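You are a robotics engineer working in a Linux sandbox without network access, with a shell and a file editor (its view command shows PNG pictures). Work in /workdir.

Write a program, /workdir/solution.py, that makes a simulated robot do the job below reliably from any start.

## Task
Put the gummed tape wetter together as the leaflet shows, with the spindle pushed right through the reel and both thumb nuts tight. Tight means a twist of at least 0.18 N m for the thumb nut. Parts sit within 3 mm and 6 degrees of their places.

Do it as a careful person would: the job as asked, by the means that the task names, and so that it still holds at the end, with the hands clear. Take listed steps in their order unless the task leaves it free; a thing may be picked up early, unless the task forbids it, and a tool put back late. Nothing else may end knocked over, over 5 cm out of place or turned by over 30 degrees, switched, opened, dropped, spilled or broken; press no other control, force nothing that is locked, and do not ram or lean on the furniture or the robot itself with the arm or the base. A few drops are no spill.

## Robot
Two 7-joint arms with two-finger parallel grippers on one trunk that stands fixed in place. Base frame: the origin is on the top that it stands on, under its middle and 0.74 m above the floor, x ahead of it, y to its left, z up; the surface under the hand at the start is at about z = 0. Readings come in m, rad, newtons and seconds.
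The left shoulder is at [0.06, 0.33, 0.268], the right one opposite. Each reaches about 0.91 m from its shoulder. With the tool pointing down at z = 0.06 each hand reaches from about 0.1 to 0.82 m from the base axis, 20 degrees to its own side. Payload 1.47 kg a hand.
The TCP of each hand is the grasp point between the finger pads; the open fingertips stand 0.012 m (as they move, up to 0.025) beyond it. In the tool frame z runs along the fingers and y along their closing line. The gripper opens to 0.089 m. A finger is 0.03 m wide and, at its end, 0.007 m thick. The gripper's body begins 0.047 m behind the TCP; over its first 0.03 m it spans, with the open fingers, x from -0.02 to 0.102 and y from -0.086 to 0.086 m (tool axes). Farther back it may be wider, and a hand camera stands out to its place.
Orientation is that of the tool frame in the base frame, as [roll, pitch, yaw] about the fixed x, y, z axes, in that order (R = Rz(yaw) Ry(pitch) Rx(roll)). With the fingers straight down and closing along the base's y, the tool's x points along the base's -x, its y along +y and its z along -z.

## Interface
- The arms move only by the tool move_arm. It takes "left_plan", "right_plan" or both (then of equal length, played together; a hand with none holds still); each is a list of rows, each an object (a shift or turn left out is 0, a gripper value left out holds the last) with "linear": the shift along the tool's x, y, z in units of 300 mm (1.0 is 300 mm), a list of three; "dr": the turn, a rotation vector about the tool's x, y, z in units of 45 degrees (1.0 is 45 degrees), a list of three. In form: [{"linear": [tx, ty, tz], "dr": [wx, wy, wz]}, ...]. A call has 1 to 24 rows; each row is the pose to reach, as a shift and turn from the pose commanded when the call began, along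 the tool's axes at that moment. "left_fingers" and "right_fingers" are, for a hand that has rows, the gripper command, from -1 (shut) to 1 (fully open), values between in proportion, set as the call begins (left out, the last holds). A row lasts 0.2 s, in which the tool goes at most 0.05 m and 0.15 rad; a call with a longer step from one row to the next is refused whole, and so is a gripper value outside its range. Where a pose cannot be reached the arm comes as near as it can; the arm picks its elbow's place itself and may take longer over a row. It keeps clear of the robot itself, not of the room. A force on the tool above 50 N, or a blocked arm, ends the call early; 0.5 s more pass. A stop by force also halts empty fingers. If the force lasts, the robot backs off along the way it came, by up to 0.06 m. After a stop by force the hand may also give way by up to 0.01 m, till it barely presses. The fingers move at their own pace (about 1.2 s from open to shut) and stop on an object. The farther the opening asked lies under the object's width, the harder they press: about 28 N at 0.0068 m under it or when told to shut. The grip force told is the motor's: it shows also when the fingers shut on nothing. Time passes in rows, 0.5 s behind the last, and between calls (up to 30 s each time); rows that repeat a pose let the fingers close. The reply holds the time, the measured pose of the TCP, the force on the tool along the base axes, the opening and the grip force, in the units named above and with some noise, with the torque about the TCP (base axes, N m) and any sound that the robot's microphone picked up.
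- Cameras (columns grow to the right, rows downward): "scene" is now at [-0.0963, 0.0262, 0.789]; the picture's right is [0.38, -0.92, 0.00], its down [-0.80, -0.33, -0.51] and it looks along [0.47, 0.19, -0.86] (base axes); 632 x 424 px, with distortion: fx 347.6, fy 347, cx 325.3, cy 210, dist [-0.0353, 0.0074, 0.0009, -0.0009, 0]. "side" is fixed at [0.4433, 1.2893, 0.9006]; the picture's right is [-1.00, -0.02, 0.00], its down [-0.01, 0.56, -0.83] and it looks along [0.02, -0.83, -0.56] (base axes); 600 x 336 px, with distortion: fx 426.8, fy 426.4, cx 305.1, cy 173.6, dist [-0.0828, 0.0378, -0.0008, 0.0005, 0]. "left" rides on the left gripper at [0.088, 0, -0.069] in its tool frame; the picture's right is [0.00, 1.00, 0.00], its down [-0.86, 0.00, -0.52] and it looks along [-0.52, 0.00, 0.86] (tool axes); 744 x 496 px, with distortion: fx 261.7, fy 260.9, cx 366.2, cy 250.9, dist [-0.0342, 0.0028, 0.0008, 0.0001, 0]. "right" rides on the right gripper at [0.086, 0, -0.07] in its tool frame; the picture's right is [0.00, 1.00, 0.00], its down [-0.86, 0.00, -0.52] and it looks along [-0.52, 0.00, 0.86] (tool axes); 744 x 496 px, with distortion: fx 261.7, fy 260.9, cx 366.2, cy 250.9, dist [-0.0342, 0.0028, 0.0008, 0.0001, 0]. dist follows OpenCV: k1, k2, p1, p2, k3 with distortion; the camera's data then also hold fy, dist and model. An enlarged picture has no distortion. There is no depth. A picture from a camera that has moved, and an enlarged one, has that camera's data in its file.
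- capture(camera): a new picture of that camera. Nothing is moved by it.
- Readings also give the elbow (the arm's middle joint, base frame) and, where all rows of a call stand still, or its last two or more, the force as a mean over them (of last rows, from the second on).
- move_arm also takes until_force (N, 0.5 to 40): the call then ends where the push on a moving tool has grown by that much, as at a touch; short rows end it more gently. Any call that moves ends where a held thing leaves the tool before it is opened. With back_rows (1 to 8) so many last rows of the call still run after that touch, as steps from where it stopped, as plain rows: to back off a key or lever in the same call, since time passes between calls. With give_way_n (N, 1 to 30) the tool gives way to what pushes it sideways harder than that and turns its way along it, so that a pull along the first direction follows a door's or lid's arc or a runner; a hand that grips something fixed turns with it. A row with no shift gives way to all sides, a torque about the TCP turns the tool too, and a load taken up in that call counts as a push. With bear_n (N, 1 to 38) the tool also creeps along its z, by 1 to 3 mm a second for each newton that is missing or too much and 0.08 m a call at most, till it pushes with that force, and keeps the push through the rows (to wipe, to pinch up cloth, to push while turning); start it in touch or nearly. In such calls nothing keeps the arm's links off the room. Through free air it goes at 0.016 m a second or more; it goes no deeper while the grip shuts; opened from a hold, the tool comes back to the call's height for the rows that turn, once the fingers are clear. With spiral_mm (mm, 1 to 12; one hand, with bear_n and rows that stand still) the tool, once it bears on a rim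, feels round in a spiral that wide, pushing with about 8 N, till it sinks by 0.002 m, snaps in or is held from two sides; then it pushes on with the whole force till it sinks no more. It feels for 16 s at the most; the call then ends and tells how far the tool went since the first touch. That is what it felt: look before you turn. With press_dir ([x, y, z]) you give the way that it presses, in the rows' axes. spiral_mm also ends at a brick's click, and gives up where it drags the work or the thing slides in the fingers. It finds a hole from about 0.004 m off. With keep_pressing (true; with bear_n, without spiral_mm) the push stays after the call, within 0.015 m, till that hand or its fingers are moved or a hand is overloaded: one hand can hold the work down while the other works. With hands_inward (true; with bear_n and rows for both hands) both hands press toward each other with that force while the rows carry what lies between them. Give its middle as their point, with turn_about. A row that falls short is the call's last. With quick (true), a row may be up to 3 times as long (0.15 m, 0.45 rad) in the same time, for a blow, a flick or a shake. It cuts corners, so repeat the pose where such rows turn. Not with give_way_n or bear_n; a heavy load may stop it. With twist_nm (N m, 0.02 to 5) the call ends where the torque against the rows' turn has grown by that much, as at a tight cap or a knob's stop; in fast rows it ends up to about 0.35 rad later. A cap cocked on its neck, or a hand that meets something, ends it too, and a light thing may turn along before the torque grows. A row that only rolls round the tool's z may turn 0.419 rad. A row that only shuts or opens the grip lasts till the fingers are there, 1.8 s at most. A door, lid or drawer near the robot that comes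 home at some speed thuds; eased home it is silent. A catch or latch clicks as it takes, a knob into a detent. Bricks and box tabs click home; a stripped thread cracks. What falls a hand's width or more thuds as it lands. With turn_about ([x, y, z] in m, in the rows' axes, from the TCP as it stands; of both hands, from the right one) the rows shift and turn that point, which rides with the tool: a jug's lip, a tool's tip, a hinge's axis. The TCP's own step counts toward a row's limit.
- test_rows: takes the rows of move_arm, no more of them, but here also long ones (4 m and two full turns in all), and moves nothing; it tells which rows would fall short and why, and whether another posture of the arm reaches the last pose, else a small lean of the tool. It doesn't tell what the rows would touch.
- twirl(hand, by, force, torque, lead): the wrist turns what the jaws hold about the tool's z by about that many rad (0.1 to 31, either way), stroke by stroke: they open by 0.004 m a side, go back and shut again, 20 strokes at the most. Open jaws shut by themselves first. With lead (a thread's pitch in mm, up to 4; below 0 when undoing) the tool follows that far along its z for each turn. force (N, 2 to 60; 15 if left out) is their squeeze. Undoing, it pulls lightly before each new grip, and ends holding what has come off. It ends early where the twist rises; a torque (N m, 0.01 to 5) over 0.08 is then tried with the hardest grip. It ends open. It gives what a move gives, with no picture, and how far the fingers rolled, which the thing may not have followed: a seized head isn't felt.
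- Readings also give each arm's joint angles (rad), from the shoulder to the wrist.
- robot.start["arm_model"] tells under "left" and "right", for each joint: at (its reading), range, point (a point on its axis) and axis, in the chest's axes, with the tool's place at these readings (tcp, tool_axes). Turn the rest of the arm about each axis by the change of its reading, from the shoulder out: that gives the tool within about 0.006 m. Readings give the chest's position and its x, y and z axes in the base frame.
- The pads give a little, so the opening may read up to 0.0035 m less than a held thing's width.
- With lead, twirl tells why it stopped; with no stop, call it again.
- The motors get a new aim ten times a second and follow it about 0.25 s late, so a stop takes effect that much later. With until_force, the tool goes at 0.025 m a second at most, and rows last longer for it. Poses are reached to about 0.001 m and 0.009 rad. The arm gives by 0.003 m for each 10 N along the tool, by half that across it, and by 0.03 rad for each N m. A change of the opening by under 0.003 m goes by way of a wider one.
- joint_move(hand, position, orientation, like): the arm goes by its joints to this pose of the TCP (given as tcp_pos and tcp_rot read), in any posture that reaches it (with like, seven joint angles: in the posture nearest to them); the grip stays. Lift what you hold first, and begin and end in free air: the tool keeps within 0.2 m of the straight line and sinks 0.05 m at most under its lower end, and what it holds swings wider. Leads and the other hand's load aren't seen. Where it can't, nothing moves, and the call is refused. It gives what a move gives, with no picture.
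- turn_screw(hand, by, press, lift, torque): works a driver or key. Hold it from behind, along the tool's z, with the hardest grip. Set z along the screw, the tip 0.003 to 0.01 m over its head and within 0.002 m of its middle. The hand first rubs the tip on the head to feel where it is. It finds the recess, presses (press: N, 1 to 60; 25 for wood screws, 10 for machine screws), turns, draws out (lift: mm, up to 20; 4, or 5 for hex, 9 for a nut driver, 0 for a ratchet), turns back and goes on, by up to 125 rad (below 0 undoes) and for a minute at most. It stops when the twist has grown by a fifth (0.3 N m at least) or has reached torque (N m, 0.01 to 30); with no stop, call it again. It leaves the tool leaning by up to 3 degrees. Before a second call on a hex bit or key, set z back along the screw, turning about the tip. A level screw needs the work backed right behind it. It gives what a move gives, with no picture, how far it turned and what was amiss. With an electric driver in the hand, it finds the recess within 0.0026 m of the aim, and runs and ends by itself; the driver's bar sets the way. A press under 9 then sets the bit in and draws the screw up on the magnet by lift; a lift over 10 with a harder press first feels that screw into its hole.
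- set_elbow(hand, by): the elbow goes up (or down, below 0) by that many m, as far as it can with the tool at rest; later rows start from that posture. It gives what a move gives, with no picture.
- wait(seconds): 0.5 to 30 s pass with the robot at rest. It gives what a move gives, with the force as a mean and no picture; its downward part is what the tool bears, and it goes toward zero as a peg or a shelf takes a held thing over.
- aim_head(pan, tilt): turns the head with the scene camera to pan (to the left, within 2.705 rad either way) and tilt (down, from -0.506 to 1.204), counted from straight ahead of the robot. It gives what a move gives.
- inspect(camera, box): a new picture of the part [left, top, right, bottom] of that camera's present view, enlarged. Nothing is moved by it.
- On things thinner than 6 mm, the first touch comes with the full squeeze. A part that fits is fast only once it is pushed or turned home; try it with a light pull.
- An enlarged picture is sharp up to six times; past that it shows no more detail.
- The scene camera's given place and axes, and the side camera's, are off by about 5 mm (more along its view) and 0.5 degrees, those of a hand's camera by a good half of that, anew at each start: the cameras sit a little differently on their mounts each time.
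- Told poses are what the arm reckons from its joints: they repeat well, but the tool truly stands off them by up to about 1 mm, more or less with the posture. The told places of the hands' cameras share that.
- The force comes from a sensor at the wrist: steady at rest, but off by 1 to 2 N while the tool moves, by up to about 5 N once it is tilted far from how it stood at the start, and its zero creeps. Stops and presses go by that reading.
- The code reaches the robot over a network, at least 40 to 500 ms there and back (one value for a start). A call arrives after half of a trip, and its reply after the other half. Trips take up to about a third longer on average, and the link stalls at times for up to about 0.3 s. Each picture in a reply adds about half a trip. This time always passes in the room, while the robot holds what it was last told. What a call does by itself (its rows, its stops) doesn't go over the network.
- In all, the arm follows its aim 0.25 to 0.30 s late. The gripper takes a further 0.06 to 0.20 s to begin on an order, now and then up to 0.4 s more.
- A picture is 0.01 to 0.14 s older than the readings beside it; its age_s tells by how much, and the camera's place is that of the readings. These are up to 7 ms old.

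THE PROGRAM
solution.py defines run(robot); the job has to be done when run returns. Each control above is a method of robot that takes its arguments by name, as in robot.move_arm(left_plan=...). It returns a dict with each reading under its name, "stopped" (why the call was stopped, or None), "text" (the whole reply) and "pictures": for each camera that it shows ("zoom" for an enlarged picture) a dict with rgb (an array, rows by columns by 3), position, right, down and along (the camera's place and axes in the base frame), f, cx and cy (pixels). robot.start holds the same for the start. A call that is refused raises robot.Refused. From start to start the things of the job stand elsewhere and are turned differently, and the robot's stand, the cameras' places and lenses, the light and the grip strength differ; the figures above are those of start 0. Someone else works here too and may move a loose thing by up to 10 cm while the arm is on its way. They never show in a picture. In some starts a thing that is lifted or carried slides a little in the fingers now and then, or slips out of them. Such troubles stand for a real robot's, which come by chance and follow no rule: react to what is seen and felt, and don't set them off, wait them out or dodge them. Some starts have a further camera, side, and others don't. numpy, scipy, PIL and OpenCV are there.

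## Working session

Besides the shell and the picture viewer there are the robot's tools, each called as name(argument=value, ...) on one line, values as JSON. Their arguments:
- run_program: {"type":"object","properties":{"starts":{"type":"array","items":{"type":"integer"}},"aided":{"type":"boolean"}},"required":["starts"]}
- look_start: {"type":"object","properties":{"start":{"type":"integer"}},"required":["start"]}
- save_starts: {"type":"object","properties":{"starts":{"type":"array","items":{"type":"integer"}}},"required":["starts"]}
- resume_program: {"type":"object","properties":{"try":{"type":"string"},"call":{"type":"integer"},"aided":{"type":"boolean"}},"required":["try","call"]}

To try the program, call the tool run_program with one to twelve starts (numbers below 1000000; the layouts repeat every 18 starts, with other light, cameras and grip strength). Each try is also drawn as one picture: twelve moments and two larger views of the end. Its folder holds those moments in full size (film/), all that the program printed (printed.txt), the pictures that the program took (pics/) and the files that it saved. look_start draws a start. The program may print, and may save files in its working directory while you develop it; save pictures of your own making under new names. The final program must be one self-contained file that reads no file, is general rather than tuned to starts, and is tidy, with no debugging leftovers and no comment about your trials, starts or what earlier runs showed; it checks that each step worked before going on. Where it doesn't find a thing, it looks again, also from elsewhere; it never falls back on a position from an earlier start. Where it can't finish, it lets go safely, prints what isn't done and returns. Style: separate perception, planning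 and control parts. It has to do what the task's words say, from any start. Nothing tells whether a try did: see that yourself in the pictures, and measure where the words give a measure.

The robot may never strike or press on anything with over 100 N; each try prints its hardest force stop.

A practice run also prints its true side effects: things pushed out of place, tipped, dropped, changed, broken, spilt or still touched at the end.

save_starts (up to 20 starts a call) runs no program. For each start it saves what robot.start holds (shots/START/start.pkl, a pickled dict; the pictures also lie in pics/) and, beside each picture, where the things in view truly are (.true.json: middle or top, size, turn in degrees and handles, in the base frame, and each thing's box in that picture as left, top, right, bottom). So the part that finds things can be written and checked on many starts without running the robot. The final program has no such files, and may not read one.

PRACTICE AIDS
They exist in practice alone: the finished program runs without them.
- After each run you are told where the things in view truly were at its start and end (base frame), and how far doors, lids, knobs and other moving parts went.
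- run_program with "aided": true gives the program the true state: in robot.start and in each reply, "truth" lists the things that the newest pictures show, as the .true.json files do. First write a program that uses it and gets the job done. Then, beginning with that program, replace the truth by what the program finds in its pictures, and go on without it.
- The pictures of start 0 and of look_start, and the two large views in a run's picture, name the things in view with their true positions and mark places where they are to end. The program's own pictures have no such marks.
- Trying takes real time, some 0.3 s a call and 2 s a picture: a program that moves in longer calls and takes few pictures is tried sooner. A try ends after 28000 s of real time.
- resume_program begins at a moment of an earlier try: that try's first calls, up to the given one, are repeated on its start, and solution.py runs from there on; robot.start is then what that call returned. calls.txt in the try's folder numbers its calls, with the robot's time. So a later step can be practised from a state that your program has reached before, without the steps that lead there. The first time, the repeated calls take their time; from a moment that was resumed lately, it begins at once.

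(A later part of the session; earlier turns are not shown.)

```bash
cd /workdir; sed -n 1,340p src/4_plan.py
```

```text
# =============================================================================================
# Planning: the arms, the room around them, grasps and routes
# =============================================================================================

RANDOM = np.random.default_rng(0)


class Arm:
    """The kinematics of one arm, for many postures at a time."""

    def __init__(self, model, chest):
        self.zero = np.array(model["at"])
        self.low, self.high = np.array(model["range"]).T
        self.points = apply(chest, model["point"])
        self.axes = unit(np.array(model["axis"]) @ chest[:3, :3].T)
        self.tool = pose(model["tcp"])
        self.tool[:3, :3] = Rotation.from_matrix(np.array(model["tool_axes"]).T).as_matrix()
        self.tool = chest @ self.tool
        self.shoulder = self.points[0]

    def forward(self, postures):
        """The joints' points and axes and the tool's pose."""
        carried = np.tile(np.eye(4), (len(postures), 1, 1))
        points, axes = [], []
        for point, axis, angles in zip(self.points, self.axes, (postures - self.zero).T):
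            points.append(carried[:, :3, :3] @ point + carried[:, :3, 3])
            axes.append(carried[:, :3, :3] @ axis)
            cross = np.cross(np.eye(3), axis)
            joint = np.tile(np.eye(4), (len(postures), 1, 1))
            joint[:, :3, :3] += np.sin(angles)[:, None, None] * cross + (1 - np.cos(angles))[:, None, None] * (cross @ cross)
            joint[:, :3, 3] = point - joint[:, :3, :3] @ point
            carried = carried @ joint
        return np.stack(points, 1), np.stack(axes, 1), carried @ self.tool

    def tool_at(self, posture):
        return self.forward(np.array([posture]))[2][0]

    def solve(self, targets, seeds, locked, rounds=25):
        """Postures near the seeds that reach the targets with one joint locked, and whether they do."""
        postures = np.array(seeds, float)
        for _ in range(rounds):
            points, axes, tools = self.forward(postures)
            turn = Rotation.from_matrix(targets[:, :3, :3] @ tools[:, :3, :3].swapaxes(1, 2)).as_rotvec()
            error = np.c_[targets[:, :3, 3] - tools[:, :3, 3], 0.3 * turn]
            slopes = np.concatenate([np.cross(axes, tools[:, None, :3, 3] - points), 0.3 * axes], 2)
            slopes[:, locked] = 0
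            step = (slopes @ np.linalg.solve(slopes.swapaxes(1, 2) @ slopes + 2e-4 * np.eye(6), error[..., None]))[..., 0]
            postures += step / np.maximum(1, norm(step, axis=1) / 0.5)[:, None]
            postures[:, :6] = np.clip(postures[:, :6], self.low[:6] + 0.06, self.high[:6] - 0.06)
        return postures, norm(error, axis=1) < 0.5 * MM

    def reach(self, targets, swivel=0.0):
        """Postures for the targets with the elbow up or, given a swivel of the forearm, to one side."""
        toward = targets[:, :3, 3] - self.shoulder
        seeds = np.tile([0, 0, 0, 1.8, 0, 1.3, 0.0], (len(targets), 1))
        seeds[:, 0] = np.arctan2(toward[:, 1], toward[:, 0]) * self.axes[0, 2]
        _, axes, tools = self.forward(seeds)
        seeds[:, 6] = np.arctan2((np.cross(tools[:, :3, 0], targets[:, :3, 0]) * axes[:, 6]).sum(1),
                                 (tools[:, :3, 0] * targets[:, :3, 0]).sum(1))
        postures, reached = self.solve(targets, seeds, 2)
        if swivel:
            for share in (0.25, 0.5, 0.75, 1, 1):
                postures[:, 4] = swivel * share
                postures, reached = self.solve(targets, postures, 4, 8)
        postures[:, 6] = (postures[:, 6] + np.pi) % (2 * np.pi) - np.pi
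        return postures, reached & (abs(postures[:, 6]) < self.high[6] - 0.12)

    def strain(self, postures):
        """A cost for joints near their ends and for an arm near full stretch."""
        points = self.forward(postures)[0]
        spare = np.minimum(postures - self.low, self.high - postures)
        stretch = norm(points[:, 4] - self.shoulder, axis=1)
        return (np.maximum(0, 1 - spare / [0.4, 0.4, 0.4, 0.25, 0.4, 0.4, 0.8]) ** 2).sum(1) * 3 \
            + np.maximum(0, (stretch - 0.61) / 0.02) ** 2

    def column(self):
        """Balls (x, y, z, radius) round the part of the arm that stays where it is."""
        x, y, top = self.shoulder
        return np.array([(x, y, 0, 0.066), (x - 0.07, y, 0.025, 0.032), *((x, y, z, 0.056) for z in np.arange(0.025, top + 0.02, 0.025))])

    def links(self, postures):
        """Balls round the links: those of the shoulder first, those of the wrist last."""
        points, axes, tools = self.forward(postures)
        shoulder, elbow, wrist = points[:, 0], points[:, 3], points[:, 4]
        upward, inward = unit(points[:, 2] - shoulder), -np.sign(self.shoulder[1]) * axes[:, 1]
        backward = axes[:, 4] * np.sign(self.axes[4] @ (self.points[3] - self.points[4]))
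        flange = tools[:, :3, 3] - 0.19 * tools[:, :3, 2]
        balls = [(shoulder + up * upward + aside * inward, 0.062)
                 for up, aside in ((0, 0), (0, 0.06), (0.07, 0.06), (0.14, 0.045), (0.2, 0.01))]
        balls += [(elbow + side * 0.04 * axes[:, 3], 0.06) for side in (-1, 1)]
        balls += [(wrist + back * backward, 0.058) for back in (0.31, 0.25, 0.19, 0.13)]
        balls += [(wrist + back * backward + side * 0.033 * axes[:, 5], 0.052) for back in (0.07, 0) for side in (-1, 1)]
        balls += [(points[:, 6] + (flange - points[:, 6]) * share, 0.045) for share in (-0.7, 0, 1)]
        return np.stack([np.c_[centres, np.full(len(centres), radius)] for centres, radius in balls], 1)

    def balls(self, postures):
        """Balls round the whole arm with its hand."""
        hand = np.array([(0, 0, -0.02, 0.06), (0, 0, -0.07, 0.085), (0, 0, -0.13, 0.06), (0.09, 0, -0.08, 0.03)])
        hands = np.tile(hand, (len(postures), 1, 1))
        hands[..., :3] = riding(self.forward(postures)[2], hand[:, :3])
        return np.hstack([self.links(postures), hands])

    def downward(self, spots):
        """Poses of the tool pointing down, from bearing and reach about the shoulder, height and turn."""
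        return np.array([pose((*self.shoulder[:2], 0), Z * bearing) @ pose((reach, 0, height), Z * turn) @ DOWN
                         for bearing, reach, height, turn in spots])

    @cached_property
    def roaming(self):
        """Postures spread over the arm's range, with the tool pointing down."""
        spots = RANDOM.uniform((-1.8, 0.17, 0.14, -np.pi), (2.2, 0.55, 0.5, np.pi), (3000, 4))
        tools = self.downward(spots * (np.sign(self.shoulder[1]), 1, 1, 1))
        found = [self.reach(part, swivel) for part, swivel in zip(np.split(tools, 5), (0, 0, 0, -0.8, 0.8))]
        return np.vstack([postures[reached] for postures, reached in found])


def fixed_balls(arms, spare=0.0):
    """Balls round the robot's fixed parts, with some room to spare round the columns."""
    return np.vstack([POLE, *(arm.column() + (0, 0, 0, spare) for arm in arms.values())])


def surface_points(shape, spacing):
    """Points spread over the faces of a shape made of boxes."""
    points = []
    for corners in shape.corners:
        low, high = corners.min(0), corners.max(0)
        block = grid(*(np.linspace(a, b, max(2, round((b - a) / spacing) + 1)) for a, b in zip(low, high)))
        points.append(block[(np.isclose(block, low) | np.isclose(block, high)).any(1)])
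    return np.vstack(points)


@lru_cache(None)
def hand_points(opening_mm):
    fine = surface_points(hand_shape(opening_mm), 0.008)
    coarse = surface_points(hand_shape(opening_mm), 0.018)
    return np.vstack([fine[fine[:, 2] > -0.03], coarse[coarse[:, 2] <= -0.03], surface_points(CAMERA_BODY, 0.015)])


def ball_gaps(balls, others):
    """The least gap from each ball to any of the others."""
    gaps = by_chunks(lambda chunk: (cdist(chunk, others[:, :3]) - others[:, 3]).min(1), balls[..., :3].reshape(-1, 3), 500)
    return gaps.reshape(balls.shape[:-1]) - balls[..., 3]


def riding(tools, points):
    """Where points that ride on the tool are, for each of its poses."""
    return points @ tools[:, :3, :3].swapaxes(1, 2) + tools[:, None, :3, 3]


def lowest(tools, points):
    return (points @ tools[:, 2, :3].T + tools[:, 2, 3]).min(0)


def rider_gaps(tools, points, balls):
    """The least gap between some balls and points that ride on the tool, for each of its poses."""
    middle = (points.min(0) + points.max(0)) / 2
    gaps = cdist(riding(tools, middle[None])[:, 0], balls[:, :3]) - balls[:, 3] - norm(points - middle, axis=1).max()
    for tool, row in zip(tools, gaps):
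        near = row < 0.06
        if near.any():
            row[near] = cdist(balls[near, :3], apply(tool, points)).min(1) - balls[near, 3]
    return gaps.min(1)


class Room:
    """What is known of the place: the things in it, its walls and the robot's own fixed parts."""
    FAR = 0.06

    def __init__(self, arms):
        self.arms, self.fixed = arms, fixed_balls(arms, 0.012)
        self.things = []
        self.walls = np.zeros((0, 3))    # each as its normal's x and y, and its distance from the origin
        self.spots = np.zeros((0, 3))    # points well inside the bench top
        self.floor = 0.0                 # how high unknown things may stand
        self.ghosts = []                 # things that were suspected, but not borne out by a close look
        self.shunned = []                # stances that have not worked out

    @property
    def frame(self):
        return self.find(FRAME)[0]

    def find(self, kind):
        return [thing for thing in self.things if thing.kind is kind]

    def bodies(self, skip=()):
        return [thing.body for thing in self.things if thing not in skip]

    def missing(self):
        return [kind for kind, count in STOCK.items() if len(self.find(kind)) < count and kind is not BUNDLE]

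    def mistrust(self, hand, tools):
        """A cost for poses of the tool that are like those that have not worked out, or near them."""
        changes = [tools - stance.work for stance in self.shunned if stance.hand == hand]
        return sum(5 * (norm(change, axis=(1, 2)) < 0.2) + 3 * (norm(change[:, :3, 3], axis=1) < 0.05) for change in changes)

    def doubt(self, kind, place):
        return 0.2 * sum(ghost.kind is kind and apart(ghost.place, place) < 0.035 for ghost in self.ghosts)

    def step_at(self, thing):
        """The step into whose seat a part has found its way by itself, if any."""
        for step in STEPS:
            if step.kind is thing.kind and not thing.fall and all(other.step is not step for other in self.things):
                offset = apply(inv(step.seat(self.frame.place)), thing.place[:3, 3]) / MM
                if norm(offset - np.clip(offset @ step.way_out, 0, step.travel) * np.array(step.way_out)) < 4:
                    return step
        return None

    def move_frame(self, place):
        """Notes a new place for the frame, with the parts that are in it."""
        change = place @ inv(self.frame.place)
        for thing in self.things:
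            if thing.step or thing.kind is FRAME:
                thing.place = change @ thing.place

    def set_bench(self, bench, half):
        """Walls stand behind the bench and beyond its right end."""
        self.walls = np.array([(*bench[:2, axis], bench[:2, axis] @ bench[:2, 3] + half[axis] + gap)
                               for axis, gap in ((0, 0.12), (1, 0.01))])
        spots = apply(bench, grid(*(np.linspace(0.055 - h, h - 0.055, int(h / 0.016)) for h in half), [0]))
        reach = np.min([norm(spots - arm.shoulder, axis=1) for arm in self.arms.values()], 0)
        self.spots = spots[reach < 0.9]

    def point_gaps(self, points, skip=(), radius=0.0):
        """How far points (or balls) are from things and walls, up to FAR. The bench does not count."""
        flat = points.reshape(-1, 3)
        radius = np.broadcast_to(radius, points.shape[:-1]).reshape(-1)
        gaps = np.full(len(flat), self.FAR)
        for normal_x, normal_y, offset in self.walls:
            gaps = np.minimum(gaps, offset - flat[:, :2] @ (normal_x, normal_y) - radius)
        for shape, place in [*self.bodies(skip), (POST, np.eye(4))]:
            corners = shape.hull_points()
            local = apply(inv(place), flat)
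            outside = np.maximum(corners.min(0) - local, local - corners.max(0)).max(1) - radius
            near = np.flatnonzero(outside < self.FAR)
            if len(near):
                gaps[near] = np.minimum(gaps[near], by_chunks(shape.distance, local[near]) - radius[near])
        return gaps.reshape(points.shape[:-1])

    def hand_gaps(self, tools, points, skip=()):
        """The least gap round points that ride on the tool, for each of its poses."""
        return np.minimum(self.point_gaps(riding(tools, points), skip).min(1), rider_gaps(tools, points, self.fixed))

    def arm_gaps(self, hand, postures):
        """The least gap round the links. Of the other arm only the column counts."""
        arm = self.arms[hand]
        links = arm.links(postures)
        outer, wrist, upper = links[:, 2:], links[:, -7:, None], links[:, None, :5]
        return np.min([self.point_gaps(outer[..., :3], radius=outer[..., 3]).min(1),
                       ball_gaps(outer, np.vstack([POLE, self.arms[other_hand(hand)].column()])).min(1),
                       ball_gaps(links[:, -5:], arm.column()).min(1) + 0.01,
                       (norm((wrist - upper)[..., :3], axis=-1) - (wrist + upper)[..., 3]).min((1, 2)) - 0.008], 0)

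    def roomy(self, hand, height, gap):
        """Those of the arm's roaming postures that have the tool over a height and a gap all round."""
        postures = self.arms[hand].roaming
        tools = self.arms[hand].forward(postures)[2]
        hands = self.arms[hand].balls(postures)[:, -4:]
        gaps = np.minimum(self.point_gaps(hands[..., :3], radius=hands[..., 3]), ball_gaps(hands, self.fixed)).min(1)
        return postures[(tools[:, 2, 3] > height) & (gaps + 0.015 > gap) & (self.arm_gaps(hand, postures) > gap)]


def other_hand(hand):
    return HANDS[1 - HANDS.index(hand)]


@dataclass(eq=False)
class Stance:
    """A way for an arm to stand ready at `ready` and go straight on from there to `work`."""
    hand: str
    work: np.ndarray
    ready: np.ndarray
    posture: np.ndarray          # at `ready`
    work_posture: np.ndarray
    cost: float
    index: int                   # which of the asked poses it is for


def stances(room, hand, works, readies, opening, skip=(), least_gap=2 * MM, swivels=(0,)):
    """The stances that reach the asked poses and keep clear of everything, cheapest first."""
    arm, works, readies = room.arms[hand], np.array(works), np.array(readies)
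    points = hand_points(round(opening / MM))
    found = []
    index = np.flatnonzero(lowest(works, points) > room.floor + 1.2 * MM)
    gaps = np.full(len(works), np.nan)
    for swivel in swivels if len(index) else ():
        low, reached = arm.reach(works[index], swivel)
        high, also = arm.solve(readies[index], low, 4 if swivel else 2, 12)
        good = reached & also & (abs(high[:, 6]) < arm.high[6] - 0.12)
        if not good.any():
            continue
        low, high, chosen = low[good], high[good], index[good]
        fresh = chosen[np.isnan(gaps[chosen])]
        if len(fresh):
            halfway = works[fresh].copy()
            halfway[:, :3, 3] = (works[fresh, :3, 3] + readies[fresh, :3, 3]) / 2
            gaps[fresh] = np.min([room.hand_gaps(tools, points, skip) for tools in (works[fresh], halfway, readies[fresh])], 0)
        arm_gaps = np.minimum(room.arm_gaps(hand, low), room.arm_gaps(hand, high))
        costs = np.maximum(arm.strain(low), arm.strain(high)) + 2 * abs(swivel) \
            + 0.04 / np.maximum(gaps[chosen], MM) + 0.08 / np.maximum(arm_gaps, MM) \
            + 10 * np.arccos(np.clip(-works[chosen, 2, 2], -1, 1)) \
            + room.mistrust(hand, works[chosen])
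        found += [Stance(hand, works[i], readies[i], high[k], low[k], costs[k], i)
                  for k, i in enumerate(chosen) if gaps[i] > least_gap and arm_gaps[k] > 3 * MM]
    return sorted(found, key=lambda stance: stance.cost)


HOVER, CLEAR = 0.09, 0.035       # how far off the hand stands ready to pick, and a part to go in
PICK_PLAY, PUT_PLAY = 0.014, 0.008   # how much wider than the part the fingers stand then
SWIVELS = (0, -0.7, 0.7, -1.4, 1.4)


@dataclass(eq=False)
class Goal:
    """Where a part is to be put, and the straight way out of there."""
    place: np.ndarray
    way_out: np.ndarray
    travel: float
    step: Step = None
    lie: np.ndarray = None       # for a part that is being righted, how it is to lie


def goal_of(step, frame):
    return Goal(step.seat(frame), frame[:3, :3] @ step.way_out, step.travel * MM, step)


@dataclass(eq=False)
class Hold:
    """How a part sits in a hand."""
    tool: np.ndarray             # the tool's pose in the part's frame
    width: float
    cost: float = 0.0


def holds_of(thing, grips, pitches):
    """The ways to hold a part, the upright and deep ones first."""
    holds = [Hold(grip.tool(pitch, depth, thing.place[2, 3]), grip.width * MM,
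                  0.1 * abs(pitch) + 3 * (depth < grip.depths[0]) + 4 * (grip is not thing.kind.grips[0]))
             for grip, pitch in product(grips, pitches) for depth in grip.depths]
```

```bash
cd /workdir; sed -n 340,660p src/4_plan.py; cat src/5_body.py
```

```text
             for grip, pitch in product(grips, pitches) for depth in grip.depths]
    holds = [hold for hold in holds
             if thing.kind.shape.distance(apply(hold.tool, hand_points(round(hold.width / MM) + 2))).min() > 0]
    return sorted(holds, key=lambda hold: hold.cost)


def plan_picks(room, hand, thing, hold, turns=None):
    works = thing.place @ (thing.kind.alike() if turns is None else turns) @ hold.tool
    return stances(room, hand, works, works @ pose(-HOVER * Z), hold.width + PICK_PLAY, [thing], swivels=SWIVELS)


def plan_puts(room, hand, thing, hold, goal):
    works = goal.place @ thing.kind.alike() @ hold.tool
    readies = pose(goal.way_out * (goal.travel + CLEAR)) @ works
    return stances(room, hand, works, readies, hold.width + PUT_PLAY, [thing], MM, SWIVELS)


@dataclass(eq=False)
class Transfer:
    hold: Hold
    pick: Stance
    put: Stance
    goal: Goal
    onward: float = 0.0          # the cost of what is left to do after it

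    @property
    def cost(self):
        carry = joint_span(self.pick.posture, self.put.posture)
        return self.hold.cost + self.pick.cost + self.put.cost + 3 * carry + self.onward


def cheapest(options):
    return min(filter(None, options), key=lambda option: option.cost, default=None)


def plan_transfer(room, thing, goal):
    """The best way to bring a part to its goal in one grip, if there is one."""
    best = None
    pitches = (0,) if thing.kind in (REEL, NUT) else LEANS[:5]
    for hold, hand in product(holds_of(thing, thing.kind.grips[:1], pitches), HANDS):
        if best and best.hold.cost + best.pick.cost < hold.cost + 3:
            break
        puts = plan_puts(room, hand, thing, hold, goal)
        picks = plan_picks(room, hand, thing, hold) if puts else []
        best = cheapest([best, *(Transfer(hold, pick, put, goal) for pick, put in product(picks[:8], puts[:8]))])
    return best


def free_goals(room, thing, lie=None):
    """Places on the bench with room for a hand all round, the nearest first; upright unless a lie is given."""
    spots, near = room.spots, thing.place[:3, 3]
    if lie is None:
        lie = pose(Z * thing.kind.rest, Z * yaw_of(thing.place))
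        turns = (0,) if thing.kind is NUT else (0, 90, -90, 180)[:4 // len(thing.kind.flips)]
    else:
        turns = range(0, 360, 60)
    gaps = np.min([room.point_gaps(spots + (0, 0, z), [thing], 0.03) for z in (0.01, 0.08)], 0)
    off_columns = np.min([norm(spots[:, :2] - arm.shoulder[:2], axis=1) for arm in room.arms.values()], 0)
    merit = 8 * gaps + 4 * np.minimum(off_columns, 0.3) + 4 * np.minimum(norm(spots, axis=1), 0.22) \
        - norm(spots[:, :2] - near[:2], axis=1)
    merit[(gaps < 0.015) | (spots[:, 0] < 0.05)] = -np.inf
    while merit.max() > -np.inf:
        spot = spots[merit.argmax()]
        merit[norm(spots - spot, axis=1) < 0.06] = -np.inf
        for turn in turns:
            yield Goal(pose(spot, Z * turn * DEG) @ lie, Z, 0.02, lie=lie if len(turns) > 4 else None)


def plan_set_down(room, hand, thing, hold, planned):
    """The stance for setting a held part on the bench: at the planned place if that still suits, else near by."""
    goals = [planned] * (not planned.step) + list(islice(free_goals(room, thing, planned.lie), 40))
    best = None
    for goal in goals:
        raised = Goal(shifted(goal.place, 2.5 * MM * Z), Z, goal.travel)
        best = cheapest([best, *plan_puts(room, hand, thing, hold, raised)[:1]])
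        if best and best.cost < (35 if goal is planned else 10):
            break
    return best


def plan_relay(room, thing, goal):
    """A transfer to a free place on the bench from where the part can go on to its goal."""
    picks = []
    for hold, hand in product(holds_of(thing, thing.kind.grips, (*LEANS, -45, 45)), HANDS):
        if len(picks) < 4 or hold.cost < picks[0][0] - 3:
            picks += [(hold.cost + pick.cost, hold, pick) for pick in plan_picks(room, hand, thing, hold)[:1]]
            picks.sort(key=lambda pick: pick[0])
    best, lying = None, thing.place
    for stop in islice(free_goals(room, thing), 24 if picks else 0):
        thing.place = stop.place
        onward = plan_transfer(room, thing, goal)
        thing.place = lying
        for _, hold, pick in picks[:6] if onward else ():
            puts = plan_puts(room, pick.hand, thing, hold, stop)
            best = cheapest([best, *(Transfer(hold, pick, put, stop, onward.cost) for put in puts[:8])])
        if best and best.put.cost < 10 + best.pick.cost / 2 and onward and onward.pick.cost < 6:
            break
    return best


def plan_righting(room, thing, _goal):
    """A transfer that turns a fallen part back by a right angle: the hand leans one way to take it, the other to leave it."""
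    fall, grip, options = thing.fall, thing.fall.grip, []
    spins = np.array([turned(Z, spin * DEG) for spin in range(0, 360, 30)])
    turns = [turn for turn in inv(fall.tipped()) @ spins @ fall.tipped()
             if abs(rotvec(turn) @ thing.kind.axis) > norm(rotvec(turn)) - 0.01 or np.allclose(turn, thing.kind.alike()[-1])]
    for lean, flip in product((45, -45) if thing.kind is REEL else (33, -33, 45, -45, 57, -57), (0, 180)):
        tool = inv(fall.tipped()) @ grip.tool(lean, grip.depths[0], thing.place[2, 3]) @ turned(Z, flip * DEG)
        lie = thing.kind.shape.resting(fall.tipped(90))
        drop = max(0, 1.5 * MM - lowest((lie @ tool)[None], hand_points(round(grip.width + PUT_PLAY / MM)))[0])
        hold = Hold(tool, grip.width * MM, drop / MM)
        for hand in HANDS if drop < 0.008 else ():
            picks = plan_picks(room, hand, thing, hold, np.array(turns))[:4]
            for goal in islice(free_goals(room, thing, shifted(lie, drop * Z)), 24 if picks else 0):
                puts = plan_puts(room, hand, thing, hold, goal)[:2]
                options += [Transfer(hold, pick, put, goal) for pick, put in product(picks, puts)]
    return cheapest(options)


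def joint_span(a, b):
    """Roughly how far the arm's outer parts go between two postures."""
    return norm((a - b) * (0.55, 0.5, 0.35, 0.4, 0.25, 0.25, 0.12), axis=-1)


class Course:
    """The room that an arm has, with what it holds, on its way between two postures."""

    def __init__(self, room, hand, ends, points, skip, balls):
        self.room, self.hand, self.arm = room, hand, room.arms[hand]
        self.points, self.skip, self.balls = points, skip, balls
        self.ends, self.end_gaps = ends, self.gaps(ends)

    def gaps(self, postures):
        """For each posture the gaps round the hand, round the links, to the other arm and over the bench."""
        tools = self.arm.forward(postures)[2]
        to_other = np.minimum(rider_gaps(tools, self.points, self.balls),
                              ball_gaps(self.arm.links(postures)[:, 2:], self.balls).min(1))
        return np.c_[self.room.hand_gaps(tools, self.points, self.skip), self.room.arm_gaps(self.hand, postures),
                     to_other, lowest(tools, self.points) - self.room.floor]

    def advance(self, start, end, margin):
        """How far a straight move keeps the margin; near the two ends it may be as close as it is there."""
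        path = np.linspace(start, end, int(joint_span(start, end) / 0.02) + 2)
        for first in range(1, len(path), 16):
            chunk = path[first:first + 16]
            wanted = (self.end_gaps + 3 * margin * joint_span(chunk[:, None], self.ends)[..., None]).min(1) - 2 * MM
            tight = (self.gaps(chunk) < np.minimum(wanted, margin)).any(1)
            if tight.any():
                return path[max(0, first + tight.argmax() - 2)]
        return end

    def passable(self, route, margin):
        return all(self.advance(start, end, margin) is end for start, end in zip(route, route[1:]))

    def arches(self):
        """Routes that go straight, and then ever higher and closer to the shoulder."""
        arm, (start, goal) = self.arm, self.ends
        yield [start, goal]
        for height, inward in ((0.14, 0), (0.19, 0), (0.24, 0), (0.14, 0.5), (0.3, 0), (0.22, 1), (0.3, 0.5), (0.37, 1)):
            tools = arm.forward(self.ends)[2]
            tools[:, 2, 3] = np.maximum(tools[:, 2, 3], height)
            outward = tools[:, :2, 3] - arm.shoulder[:2]
            tools[:, :2, 3] += inward * (0.27 * unit(outward) - outward)
            vias = arm.solve(tools, self.ends, 2)[0]
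            vias[:, 6] = np.clip(vias[:, 6], arm.low[6] + 0.1, arm.high[6] - 0.1)
            yield [start, *vias[abs(vias - self.ends).max(1) > 0.03], goal]

    def explore(self, margin):
        """A route through postures drawn at random, found by growing a tree of clear moves from either end."""
        trees = [[[end]] for end in self.ends]

        def grow(tree, target):
            route = min(tree, key=lambda route: joint_span(route[-1], target))
            reached = self.advance(route[-1], target, margin)
            if reached is target or joint_span(route[-1], reached) > 0.03:
                tree.append([*route, reached])
            return reached is target

        for turn, target in enumerate(RANDOM.choice(self.room.roomy(self.hand, self.room.floor + 0.04, margin), 400)):
            grow(trees[turn % 2], target)
            if grow(trees[1 - turn % 2], trees[turn % 2][-1][-1]):
                return self.shortened(trees[0][-1] + trees[1][-1][-2::-1], margin)
        return None

    def shortened(self, route, margin):
        for _ in range(2):
            route = [stop for a, b in zip(route, route[1:]) for stop in (a, (a + b) / 2)] + route[-1:]
            kept, index = route[:1], 0
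            while index < len(route) - 1:
                index = next((far for far in range(len(route) - 1, index + 1, -1)
                              if self.passable([route[index], route[far]], margin)), index + 1)
                kept.append(route[index])
            route = kept
        return route


def plain_moves(arm, start, end):
    """Divides a move till the tool keeps so near to a straight line that joint_move goes it without a detour."""
    spots = arm.forward(np.linspace(start, end, 9))[2][:, :3, 3]
    bulge = norm(spots - np.linspace(spots[0], spots[-1], 9), axis=1).max()
    if bulge < 0.14 and spots[:, 2].min() > spots[[0, -1], 2].min() - 0.03:
        return [end]
    return plain_moves(arm, start, (start + end) / 2) + plain_moves(arm, (start + end) / 2, end)


def plan_route(course, thorough):
    """Waypoints in joint space along a course, as low and direct as is clear, or None."""
    if course.end_gaps[1, :3].min() < -4 * MM:
        return None
    arches = list(course.arches())
    route = next((route for margin in (0.025, 0.013) for route in arches if course.passable(route, margin)), None)
    if route is None and thorough:
        route = course.explore(0.015)
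    return route and [stop for start, end in zip(route, route[1:]) for stop in plain_moves(course.arm, start, end)]


def plan_parking(room, hand, posture, busy, passed):
    """Postures that are better out of the way than the present one, best first.

    The busy balls are where work is to be done, the passed ones lie on the way there.
    """
    arm = room.arms[hand]
    postures = np.vstack([posture, room.roomy(hand, max(0.25, room.floor + 0.05), 0.025)])
    balls = arm.balls(postures)
    crowding = sum(weight * (ramp(ball_gaps(balls, avoid), 0.06, -0.06) ** 2).sum(1)
                   for weight, avoid in ((40, busy), (6, passed)))
    across = np.maximum(0, 0.15 - balls[:, -4, 1] * np.sign(arm.shoulder[1]))
    costs = crowding + joint_span(postures, posture) + 4 * across * (crowding[0] > 0.3)
    return [postures[index] for index in np.argsort(costs)[:12] if costs[index] < costs[0] - 0.3]


def coverage(room, picture, cells, tool=None, balls=None):
    """How well a hand's picture shows each point, or would from another pose of the tool (0 to 1)."""
    move, balls = (np.eye(4), picture.balls) if tool is None else (tool @ inv(picture.tool), balls)
    eye, moved = apply(move, picture.eye), apply(inv(move), cells)
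    quality = ramp(norm(cells - eye, axis=1), 0.66, 0.5) * ramp(unit(eye - cells)[:, 2], 0.5, 0.72)
    quality *= picture.inside(picture.project(moved)[0], 25)
    seen = np.flatnonzero(quality)
    quality[seen] *= ~(behind_balls(eye, cells[seen], balls)
                       | behind_bodies(eye, cells[seen], [(shape, move @ place) for shape, place in picture.blockers[1:]]
                                       + [picture.blockers[0], *room.bodies()], 4 * MM))
    return quality


def plan_views(room, hand, picture, cells, height):
    """Stances from which the hand's camera might look over the bench, each with how well it shows the cells."""
    arm = room.arms[hand]
    spots = grid(np.arange(-100, 101, 25) * DEG, (0.24, 0.36, 0.48), [height], np.arange(0, 360, 45) * DEG)
    tools = arm.downward(spots + RANDOM.uniform(-1, 1, 4) * (0.2, 0.02, 0, 0.4))
    tools = tools[tools[:, 1, 3] * np.sign(arm.shoulder[1]) > 0.1 - 0.5 * tools[:, 0, 3]]    # not into the other arm's room
    return [(stance, coverage(room, picture, cells, stance.work,
                              np.vstack([room.fixed, arm.links(stance.posture[None])[0, :-3]])))
            for stance in stances(room, hand, tools, tools, 0.089, least_gap=0.03) if stance.cost < 6]


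def plan_close_views(room, hand, picture, spot):
    """Stances from which the hand's camera shows a spot from near by, each with the camera's place."""
    arm, camera = room.arms[hand], apply(inv(picture.tool), picture.eye)
    tools = np.array([pose((*spot[:2], room.floor + height), Z * turn * DEG) @ pose((ahead, aside, 0)) @ DOWN
                      for turn, ahead, aside, height in grid(range(0, 360, 30), (-0.12, -0.03), (-0.07, 0, 0.07), (0.04, 0.12))])
    return [(stance, apply(stance.work, camera)) for stance in stances(room, hand, tools, tools, 0.089, least_gap=0.015)
            if coverage(room, picture, np.array([spot + 0.005 * Z]), stance.work,
                        np.vstack([room.fixed, arm.links(stance.posture[None])[0, :-3]]))[0] > 0.3]


def best_view(views, spot, pictures, posture_of):
    """Which of the close views is cheap, near to the spot, and from another side than the pictures so far."""
    def cost(stance, eye):
        parallax = min([0.7, *(angle_between(eye - spot, picture.eye - spot) for picture in pictures)])
        return stance.cost + 2 * joint_span(stance.posture, posture_of(stance.hand)) + 25 * norm(eye - spot) - 15 * parallax
    return np.argmin([cost(*view) for view in views])


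def plan_calibration(room, hand, frame):
    """Three stances from which the hand's camera sees the frame from different sides."""
    spots = grid((-0.08, 0, 0.08), np.arange(0, 360, 30), (0.16, 0.21))
    tools = np.array([frame @ pose((x, 0, z), Z * turn * DEG) @ DOWN for x, turn, z in spots])
    found = stances(room, hand, tools, tools, 0.089, least_gap=0.02)
    chosen = []
    for _ in range(3):
        def cost(stance):
            turns = [angle_between(stance.work[:3, 0], other.work[:3, 0]) for other in chosen]
            return stance.cost + 10 * abs(spots[stance.index, 0]) - 6 * min([*turns, 1.6])
        chosen += sorted(found, key=cost)[:1]
    return sorted(chosen, key=lambda stance: stance.posture[6])


def plan_strokes(room, hand, posture, upright, nut, balls):
    """The least and the most that the tool may be turned about its z from the upright pose over a nut."""
    arm = room.arms[hand]
    angles = np.arange(-24, 25) * 0.1
    tools = np.array([upright @ turned(Z, angle) for angle in angles])
    wrist = posture[6] + angles * np.sign(arm.axes[6] @ arm.tool[:3, 2])
    points = hand_points(round((NUT.grips[0].width * MM + PUT_PLAY) / MM))
    gaps = np.minimum(room.hand_gaps(tools, points, [nut]), rider_gaps(tools, points, balls))
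    free = (gaps > min(2 * MM, gaps[24] - 0.5 * MM)) & (abs(wrist) < arm.high[6] - 0.2)
    back, on = (np.argmin(np.r_[side, False]) for side in (free[23::-1], free[25:]))
    return -0.1 * min(back, 24 - on), 0.1 * on


def squared_hold(found, planned, kind):
    """The hold once the shut fingers have centred the part and squared it up with their pads."""
    part = inv(found)
    turns = part @ kind.alike()
    nominal = inv(planned)
    part = turns[np.einsum("nij,ij->n", turns[:, :3, :3], nominal[:3, :3]).argmax()]
    result = pose(turn=Y * rotvec(part @ planned)[1]) @ nominal
    result[:3, 3] = part[0, 3], nominal[1, 3], part[2, 3]
    return inv(result)


# =============================================================================================
# Control: the robot's controls, in terms of poses
# =============================================================================================

class Body:
    """The arms, the hands and the cameras."""
    FULL_OPENING = 0.0888

    def __init__(self, robot):
        self.robot = robot
        self.readings = robot.start
        chest = pose(robot.start["chest position"])
        chest[:3, :3] = np.transpose(robot.start["chest axes"])
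        self.arms = {hand: Arm(robot.start["arm_model"][hand], chest) for hand in HANDS}
        self.aims = {hand: self.tool(hand) for hand in HANDS}
        self.mounts = {hand: np.eye(4) for hand in HANDS}
        self.wide = {}

    def call(self, control, **arguments):
        """Runs a control and returns why it was stopped, if it was."""
        try:
            self.readings = getattr(self.robot, control)(**arguments)
        except self.robot.Refused as refusal:
            raise Setback(f"{control} was refused: {refusal}") from refusal
        return self.readings["stopped"]

    def tool(self, hand):
        turn = Rotation.from_euler("xyz", self.readings[f"{hand}_tcp_rot"])
        return pose(self.readings[f"{hand}_tcp_pos"], turn.as_rotvec())

    def posture(self, hand):
        return np.array(self.readings[f"{hand}_joint angles"])

    def opening(self, hand):
        return self.readings[f"{hand}_grip_width"]

    def twist(self, hand):
        """The torque with which a thing resists a turn about the tool's z."""
        return -np.array(self.readings[f"{hand}_ft_torque"]) @ self.tool(hand)[:3, 2]

    def swing(self, hand, posture, tool=None):
        """Moves by the joints to a posture."""
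        tool = self.arms[hand].tool_at(posture) if tool is None else tool
        stopped = self.call("joint_move", hand=hand, position=tool[:3, 3].tolist(), like=posture.tolist(),
                            orientation=Rotation.from_rotvec(rotvec(tool)).as_euler("xyz").tolist())
        self.aims[hand] = self.tool(hand) if stopped else tool
        return stopped

    def glide(self, hand, *legs, **options):
        """Moves in straight lines; each leg is a pose and the length of the rows that lead to it."""
        if apart(self.aims[hand], self.tool(hand)) > 6 * MM:
            self.aims[hand] = self.tool(hand)
        path = [self.aims[hand]]
        for goal, stride in legs:
            shift, turn = goal[:3, 3] - path[-1][:3, 3], rotvec(inv(path[-1]) @ goal)
            rolling = norm(shift) < 1e-6 and norm(turn[:2]) < 1e-6
            count = int(max(norm(shift) / stride, norm(turn) / (0.4 if rolling else 0.1))) + 1
            path += [shifted(path[-1], shift * share) @ pose(turn=turn * share)
                     for share in np.arange(1, count + 1) / count]
        for first in range(1, len(path), 24):
            chunk = path[first:first + 24]
            rows = [{"linear": (row[:3, 3] / 0.3).tolist(), "dr": (rotvec(row) / (45 * DEG)).tolist()}
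                    for row in inv(self.aims[hand]) @ chunk]
            stopped = self.call("move_arm", **{f"{hand}_plan": rows}, **options)
            self.aims[hand] = self.tool(hand) if stopped else chunk[-1]
            if stopped:
                return stopped
        return None

    def settle(self, hand, goal, across):
        """Goes to a pose nearby, and makes up for what the joints lag square to the given direction."""
        aim = goal
        for _ in range(3):
            stopped = self.glide(hand, (aim, 0.02))
            miss = goal[:3, 3] - self.tool(hand)[:3, 3]
            miss -= across * (miss @ across)
            if stopped or not 0.45 * MM < norm(miss) < 4 * MM:
                break
            aim = shifted(aim, 0.7 * miss)
        return stopped

    def fingers(self, hand, opening):
        if abs(opening - self.opening(hand)) > MM:
            order = float(np.clip(2 * opening / self.FULL_OPENING - 1, -1, 1))
            self.call("move_arm", **{f"{hand}_plan": [{}], f"{hand}_fingers": order})

    def feel_in(self, hand, direction, push):
        """Bears on a rim, feels round for the way in, and pushes on along it."""
        self.call("move_arm", **{f"{hand}_plan": [{}] * 3}, bear_n=push, spiral_mm=3,
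                  press_dir=(direction @ self.aims[hand][:3, :3]).tolist())
        self.aims[hand] = self.tool(hand)

    def balls(self, hand):
        return self.arms[hand].balls(self.posture(hand)[None])[0]

    def hand_picture(self, hand, data):
        own = self.arms[hand].links(self.posture(hand)[None])[0, :-3]
        balls = np.vstack([fixed_balls(self.arms), own, self.balls(other_hand(hand))])
        picture = Picture(data, hand, balls, self.tool(hand), self.opening(hand))
        picture.place = picture.told @ self.mounts[hand]
        return picture

    def picture(self, hand):
        self.wide[hand] = self.hand_picture(hand, self.robot.capture(camera=hand)["pictures"][hand])
        return self.wide[hand]

    def close_up(self, hand, points):
        """An enlarged picture round some points."""
        wide = self.wide[hand]
        pixels = np.clip(wide.project(apply(wide.tool @ inv(self.tool(hand)), points))[0], 0, wide.size)
        half = np.clip(max(np.ptp(pixels, axis=0) / wide.size) * 0.65, 1 / 11, 0.5) * wide.size
        middle = np.clip((pixels.min(0) + pixels.max(0)) / 2, half, wide.size - half)
        box = np.r_[middle - half, middle + half].astype(int).tolist()
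        return self.hand_picture(hand, self.robot.inspect(camera=hand, box=box)["pictures"]["zoom"])

    def head_picture(self, pan, tilt):
        self.call("aim_head", pan=pan, tilt=tilt)
        balls = np.vstack([fixed_balls(self.arms), *map(self.balls, HANDS)])
        return Picture(self.robot.capture(camera="scene")["pictures"]["scene"], "scene", balls)
```

```bash
cd /workdir; sed -n 1,290p src/6_job.py
```

```text
# =============================================================================================
# Control: moving about, looking, handling, and the job
# =============================================================================================

@dataclass(eq=False)
class Load:
    hand: str
    thing: Thing
    hold: Hold
    goal: Goal
    sure: bool = True            # whether the hold is known well enough to fit the part
    catches: int = 0             # how often it has been caught on its way in


class Pilot:
    """Takes the arms from place to place, clear of the room and of each other, and minds the load."""

    def __init__(self, body, room):
        self.body, self.room = body, room
        self.load = None
        self.stance = None

    def check(self, hand, stopped=None):
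        """Raises a setback if a move was stopped, or if the load is no longer held as it was."""
        body, load = self.body, self.load
        if load:
            name, width = load.thing.kind.name, load.hold.width
            load.thing.place = body.tool(load.hand) @ inv(load.hold.tool)
            if abs(body.opening(load.hand) - width) > 2.5 * MM or "left the tool" in (stopped or ""):
                body.call("wait", seconds=2)
                load.hold.width, load.sure = body.opening(load.hand), False
                if load.hold.width > 3 * MM:
                    raise Setback(f"the {name} has shifted in the fingers")
                self.load = None
                self.room.things.remove(load.thing)
                body.fingers(load.hand, width + PUT_PLAY)
                raise Surprise(f"the {name} has slipped out of the fingers", load.thing.place)
        if stopped:
            raise Surprise(stopped, body.tool(hand))

    def glide(self, hand, *legs, **options):
        self.check(hand, self.body.glide(hand, *legs, **options))

    def settle(self, hand, goal, across):
        self.check(hand, self.body.settle(hand, goal, across))

    def route(self, hand, posture, thorough):
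        body, points, skip = self.body, hand_points(round(self.body.opening(hand) / MM)), []
        if self.load and self.load.hand == hand:
            skip = [self.load.thing]
            points = np.vstack([points, apply(inv(self.load.hold.tool), skip[0].kind.shape.hull_points())])
        ends = np.array([body.posture(hand), posture])
        return plan_route(Course(self.room, hand, ends, points, skip, body.balls(other_hand(hand))), thorough)

    def follow(self, hand, route, tool=None, halvings=2):
        """Goes through the waypoints. A move that the robot refuses is tried in halves."""
        for waypoint in route:
            end = tool if waypoint is route[-1] else None
            try:
                stopped = self.body.swing(hand, waypoint, end)
            except Setback:
                if not halvings:
                    raise
                self.follow(hand, [(self.body.posture(hand) + waypoint) / 2, waypoint], end, halvings - 1)
            else:
                self.check(hand, stopped)

    def park(self, hand, busy, passed):
        """Moves an arm away from some balls, if it is near them."""
        postures = plan_parking(self.room, hand, self.body.posture(hand), busy, passed)
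        for thorough, posture in [*product([False], postures[:8]), *product([True], postures[::4])]:
            if route := self.route(hand, posture, thorough):
                return self.follow(hand, route)

    def make_way(self, hand, stances):
        """Parks the other arm if it is near the way of this one through the stances."""
        postures = np.array([self.body.posture(hand), *(p for s in stances for p in (s.posture, s.work_posture))])
        path = np.vstack([np.linspace(a, b, int(joint_span(a, b) / 0.15) + 2) for a, b in zip(postures, postures[1:])])
        arm = self.body.arms[hand]
        self.park(other_hand(hand), np.vstack(arm.balls(postures[1:])), np.vstack(arm.balls(path)))

    def stand(self, stance):
        self.stance = stance
        self.make_way(stance.hand, [stance])
        route = self.route(stance.hand, stance.posture, True)
        if not route:
            raise Setback(f"there is no clear route for the {stance.hand} arm")
        self.follow(stance.hand, route, stance.ready)


class Scout:
    """Finds out where things are, and keeps the room up to date."""

    def __init__(self, pilot):
        self.pilot, self.body, self.room = pilot, pilot.body, pilot.room

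    def others(self, thing):
        return [other.body for other in self.room.things if other is not thing and apart(other.place, thing.place) < 0.45]

    def look_over(self, cells, height):
        """Takes pictures with the hands' cameras till each of the cells has been seen well twice."""
        pictures = [self.body.picture(hand) for hand in HANDS]
        views = [view for picture in pictures for view in plan_views(self.room, picture.camera, picture, cells, height)]
        wanted = 2 - sum(coverage(self.room, picture, cells) for picture in pictures)

        def gain(view):
            stance, shown = view
            novelty = min(1, min(apart(stance.work, picture.tool) for picture in pictures) / 0.15)
            effort = 0.04 * stance.cost + 0.3 * joint_span(stance.posture, self.body.posture(stance.hand))
            return novelty * shown @ np.maximum(wanted, 0) ** 1.5 / (0.85 + effort)

        while views and gain(max(views, key=gain)) > min(14, len(cells) / 12):
            stance, _ = views.pop(np.argmax([gain(view) for view in views]))
            with suppress(Setback):
                self.pilot.stand(stance)
                pictures.append(self.body.picture(stance.hand))
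                wanted -= coverage(self.room, pictures[-1], cells)
        return pictures

    def confirm(self, thing, pictures):
        """Where the pictures show a known thing: None if they show that it has gone."""
        others = self.others(thing)
        pictures = [p for p in best_pictures(pictures, thing, others) if p.sharpness(thing.place[:3, 3]) > 0.08]
        fit = fit_lying(thing, pictures, others, WIDE_SPANS)
        place = fit.place if thing.kind.grips else levelled(fit.place)
        return thing.place if fit.length < 0.04 else place if fit.support > 0.5 else None

    def take_stock(self, pictures, cells, kinds=STOCK):
        """Checks the things known among the cells against the pictures, and searches for those that are missing."""
        room, chart = self.room, Chart([Colours(picture) for picture in pictures], cells)
        held = self.pilot.load and self.pilot.load.thing
        for thing in [thing for thing in room.things if not thing.step and thing is not held]:
            if norm(cells[:, :2] - thing.place[:2, 3], axis=1).min() < 0.1:
                place = self.confirm(thing, pictures)
                if thing.kind is FRAME:
                    found = search(chart, FRAME, []) if place is None else Thing(FRAME, place)
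                    room.move_frame((found or thing).place)
                elif place is None:
                    room.things.remove(thing)
                else:
                    thing.place = place
        for thing in room.things:
            chart.cover(thing)
        for kind in kinds:
            while len(room.find(kind)) < STOCK[kind] and (found := search(chart, kind, room.things)):
                room.things.append(found)
                chart.cover(found)
        return chart

    def examine(self, kind, near):
        """Takes close pictures of a place from two sides, and notes the part that lies there, if one does."""
        room, spot, pictures = self.room, near[:3, 3], []
        ball = spot + grid(*[(-0.6, 0.6)] * 3) * np.ptp(kind.shape.hull_points(), axis=0).max()
        views = [view for hand in HANDS for view in plan_close_views(room, hand, self.body.wide[hand], spot)]
        for _ in range(5):
            if views and len(pictures) < 2:
                stance, _ = views.pop(best_view(views, spot, pictures, self.body.posture))
                with suppress(Setback):
                    self.pilot.stand(stance)
                    pictures.append(self.body.close_up(stance.hand, ball))
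        thing = identify(kind, near, pictures, room.bodies())
        if thing:
            thing.step = room.step_at(thing)
            room.things.append(thing)
        else:
            room.ghosts.append(Thing(kind, near))
        return thing

    def find_strays(self, pictures, cells):
        """Searches for the missing parts, which may have fallen anywhere and anyhow."""
        room = self.room
        chart = self.take_stock(pictures, cells, [kind for kind in STOCK if not kind.grips])
        for kind in filter(lambda kind: kind.grips, room.missing()):
            usual = search(chart, kind, room.things)
            found = suspects(chart, kind) + ([(1.0, usual.place)] if usual else [])
            for _ in range(3):
                merit, near = max(((merit - room.doubt(kind, place), place) for merit, place in found), key=lambda s: s[0])
                if kind in room.missing() and merit > 0.25:
                    print("   suspect", kind.name, round(merit, 2), near[:3, 3])  # DEV
                    self.examine(kind, near)
                    found = [(merit * (apart(place, near) > 0.035), place) for merit, place in found]

    def calibrate(self, hand):
        """Finds how the hand's camera sits on its mount, from views of the frame from several sides."""
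        frame, pictures = self.room.frame, []
        for stance in plan_calibration(self.room, hand, frame.place):
            with suppress(Setback):
                self.pilot.stand(stance)
                pictures.append(self.body.picture(hand))
        fit = fit_edges(FRAME.shape, levelled(frame.place), pictures, (0.01, 0.01, 0.0003, 0.002, 0.002, 0.03), WIDE_SPANS,
                        self.others(frame), mount_slack=(0.004, 0.004, 0.008, 0.006, 0.006, 0.006))
        if len(pictures) > 1 and fit.support > 0.55:
            self.body.mounts[hand] = self.body.mounts[hand] @ fit.mount
            self.room.move_frame(fit.place)
        return pictures

    def survey(self):
        """Finds the bench and everything on it. The hands stay high till the tall things are known."""
        body, room = self.body, self.room
        pictures = [body.picture(hand) for hand in HANDS] + [body.head_picture(pan, 1.1) for pan in (-0.5, -1.5, 1.5, 0.5)]
        room.set_bench(*find_bench([Colours(picture) for picture in pictures]))
        room.floor = LEAFLET_TOP
        for height in (0.31, 0.36, 0.41):
            pictures = self.look_over(room.spots, height)
            self.take_stock(pictures, room.spots, (FRAME, LEAFLET))
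            if room.find(FRAME) and room.find(LEAFLET):
                break
        if not room.find(FRAME):
            raise Setback("the frame was not found")
        room.floor = REEL_TOP
        pictures += [picture for hand in HANDS for picture in self.calibrate(hand)]
        for picture in pictures:
            picture.place = picture.told @ body.mounts[picture.camera]
        self.take_stock(pictures, room.spots)
        room.floor = 0.0
        if room.missing():
            self.look_again()

    def look_again(self, near=None):
        """Looks at the bench round a pose, and then at all of it for as long as something is missing."""
        room = self.room
        areas = [] if near is None else [(room.spots[norm(room.spots[:, :2] - near[:2, 3], axis=1) < 0.22], 0.22)]
        for cells, height in [*areas, (room.spots, 0.31), (room.spots, 0.24)]:
            room.floor = LEAFLET_TOP if LEAFLET in room.missing() else REEL_TOP
            if len(cells):
                self.find_strays(self.look_over(cells, height), cells)
            room.floor = 0.0
            if not room.missing():
                break

    def lost(self, thing, why):
        """Forgets a thing, and gives the surprise that leads to a search for it."""
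        self.room.things.remove(thing)
        return Surprise(f"the {thing.kind.name} {why}", thing.place)

    def sight(self, hand, thing, spans):
        """Takes a close look at a thing that lies somewhere, and notes where exactly."""
        fit = fit_lying(thing, [self.body.close_up(hand, thing.corners())], self.others(thing), spans)
        if fit.support < 0.55:
            raise self.lost(thing, "is not where it was")
        thing.place = fit.place

    def sight_frame(self, pictures, spans):
        frame = self.room.frame
        fit = fit_edges(FRAME.shape, frame.place, pictures, (0.005, 0.005, 0.001, 0.003, 0.003, 0.02), spans, self.others(frame))
        if fit.support < 0.55:
            raise Surprise("the frame is not where it was", frame.place)
        self.room.move_frame(fit.place)

    def sight_load(self, step, spans):
        """Looks at the held part and at the frame, and notes where exactly they are."""
        body, load = self.body, self.pilot.load
        thing, tool = load.thing, body.tool(load.hand)
        seat = Thing(thing.kind, step.seat(self.room.frame.place))
        pictures = [body.picture(load.hand), body.close_up(load.hand, np.vstack([thing.corners(), seat.corners()]))]
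        fit = fit_held(thing, tool, pictures[1:])
        if fit.support < 0.5:
            load.sure = False
            raise Setback(f"the {thing.kind.name} is not in the fingers as it was")
        thing.place, load.hold.tool = fit.place, inv(fit.place) @ tool
        self.sight_frame(pictures, spans)

    def sight_seat(self, hand, thing):
        """Looks at a part that was let go in the frame, and tells whether it sits in its place."""
        pictures = [self.body.picture(hand), self.body.close_up(hand, thing.corners())]
        self.sight_frame(pictures, FINE_SPANS)
        fit = fit_lying(thing, pictures[1:], self.others(thing), FINE_SPANS)
        if fit.support < 0.45:
            raise self.lost(thing, "is not where it was let go")
        seat = thing.step.seat(self.room.frame.place)
        thing.place = fit.place
        axis = 2 if thing.kind is NUT else 1
        return apart(seat, fit.place) < 2.8 * MM and abs(seat[:3, axis] @ fit.place[:3, axis]) > np.cos(5 * DEG)


class Fitter:
    """Picks parts up, sets them down, fits them, and screws the nuts tight."""
    SNUG = 0.15    # N m, at which a quick stroke ends

    def __init__(self, scout):
        self.scout, self.pilot, self.body, self.room = scout, scout.pilot, scout.body, scout.room

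    def need_room(self, work, opening, thing):
        if self.room.hand_gaps(work[None], hand_points(round(opening / MM)), [thing])[0] < 0:
            raise Setback(f"there is no room for the hand at the {thing.kind.name}")

    def grasp(self, thing, transfer):
        """Goes to a part, lines the hand up with it by sight, and shuts the fingers on it."""
```

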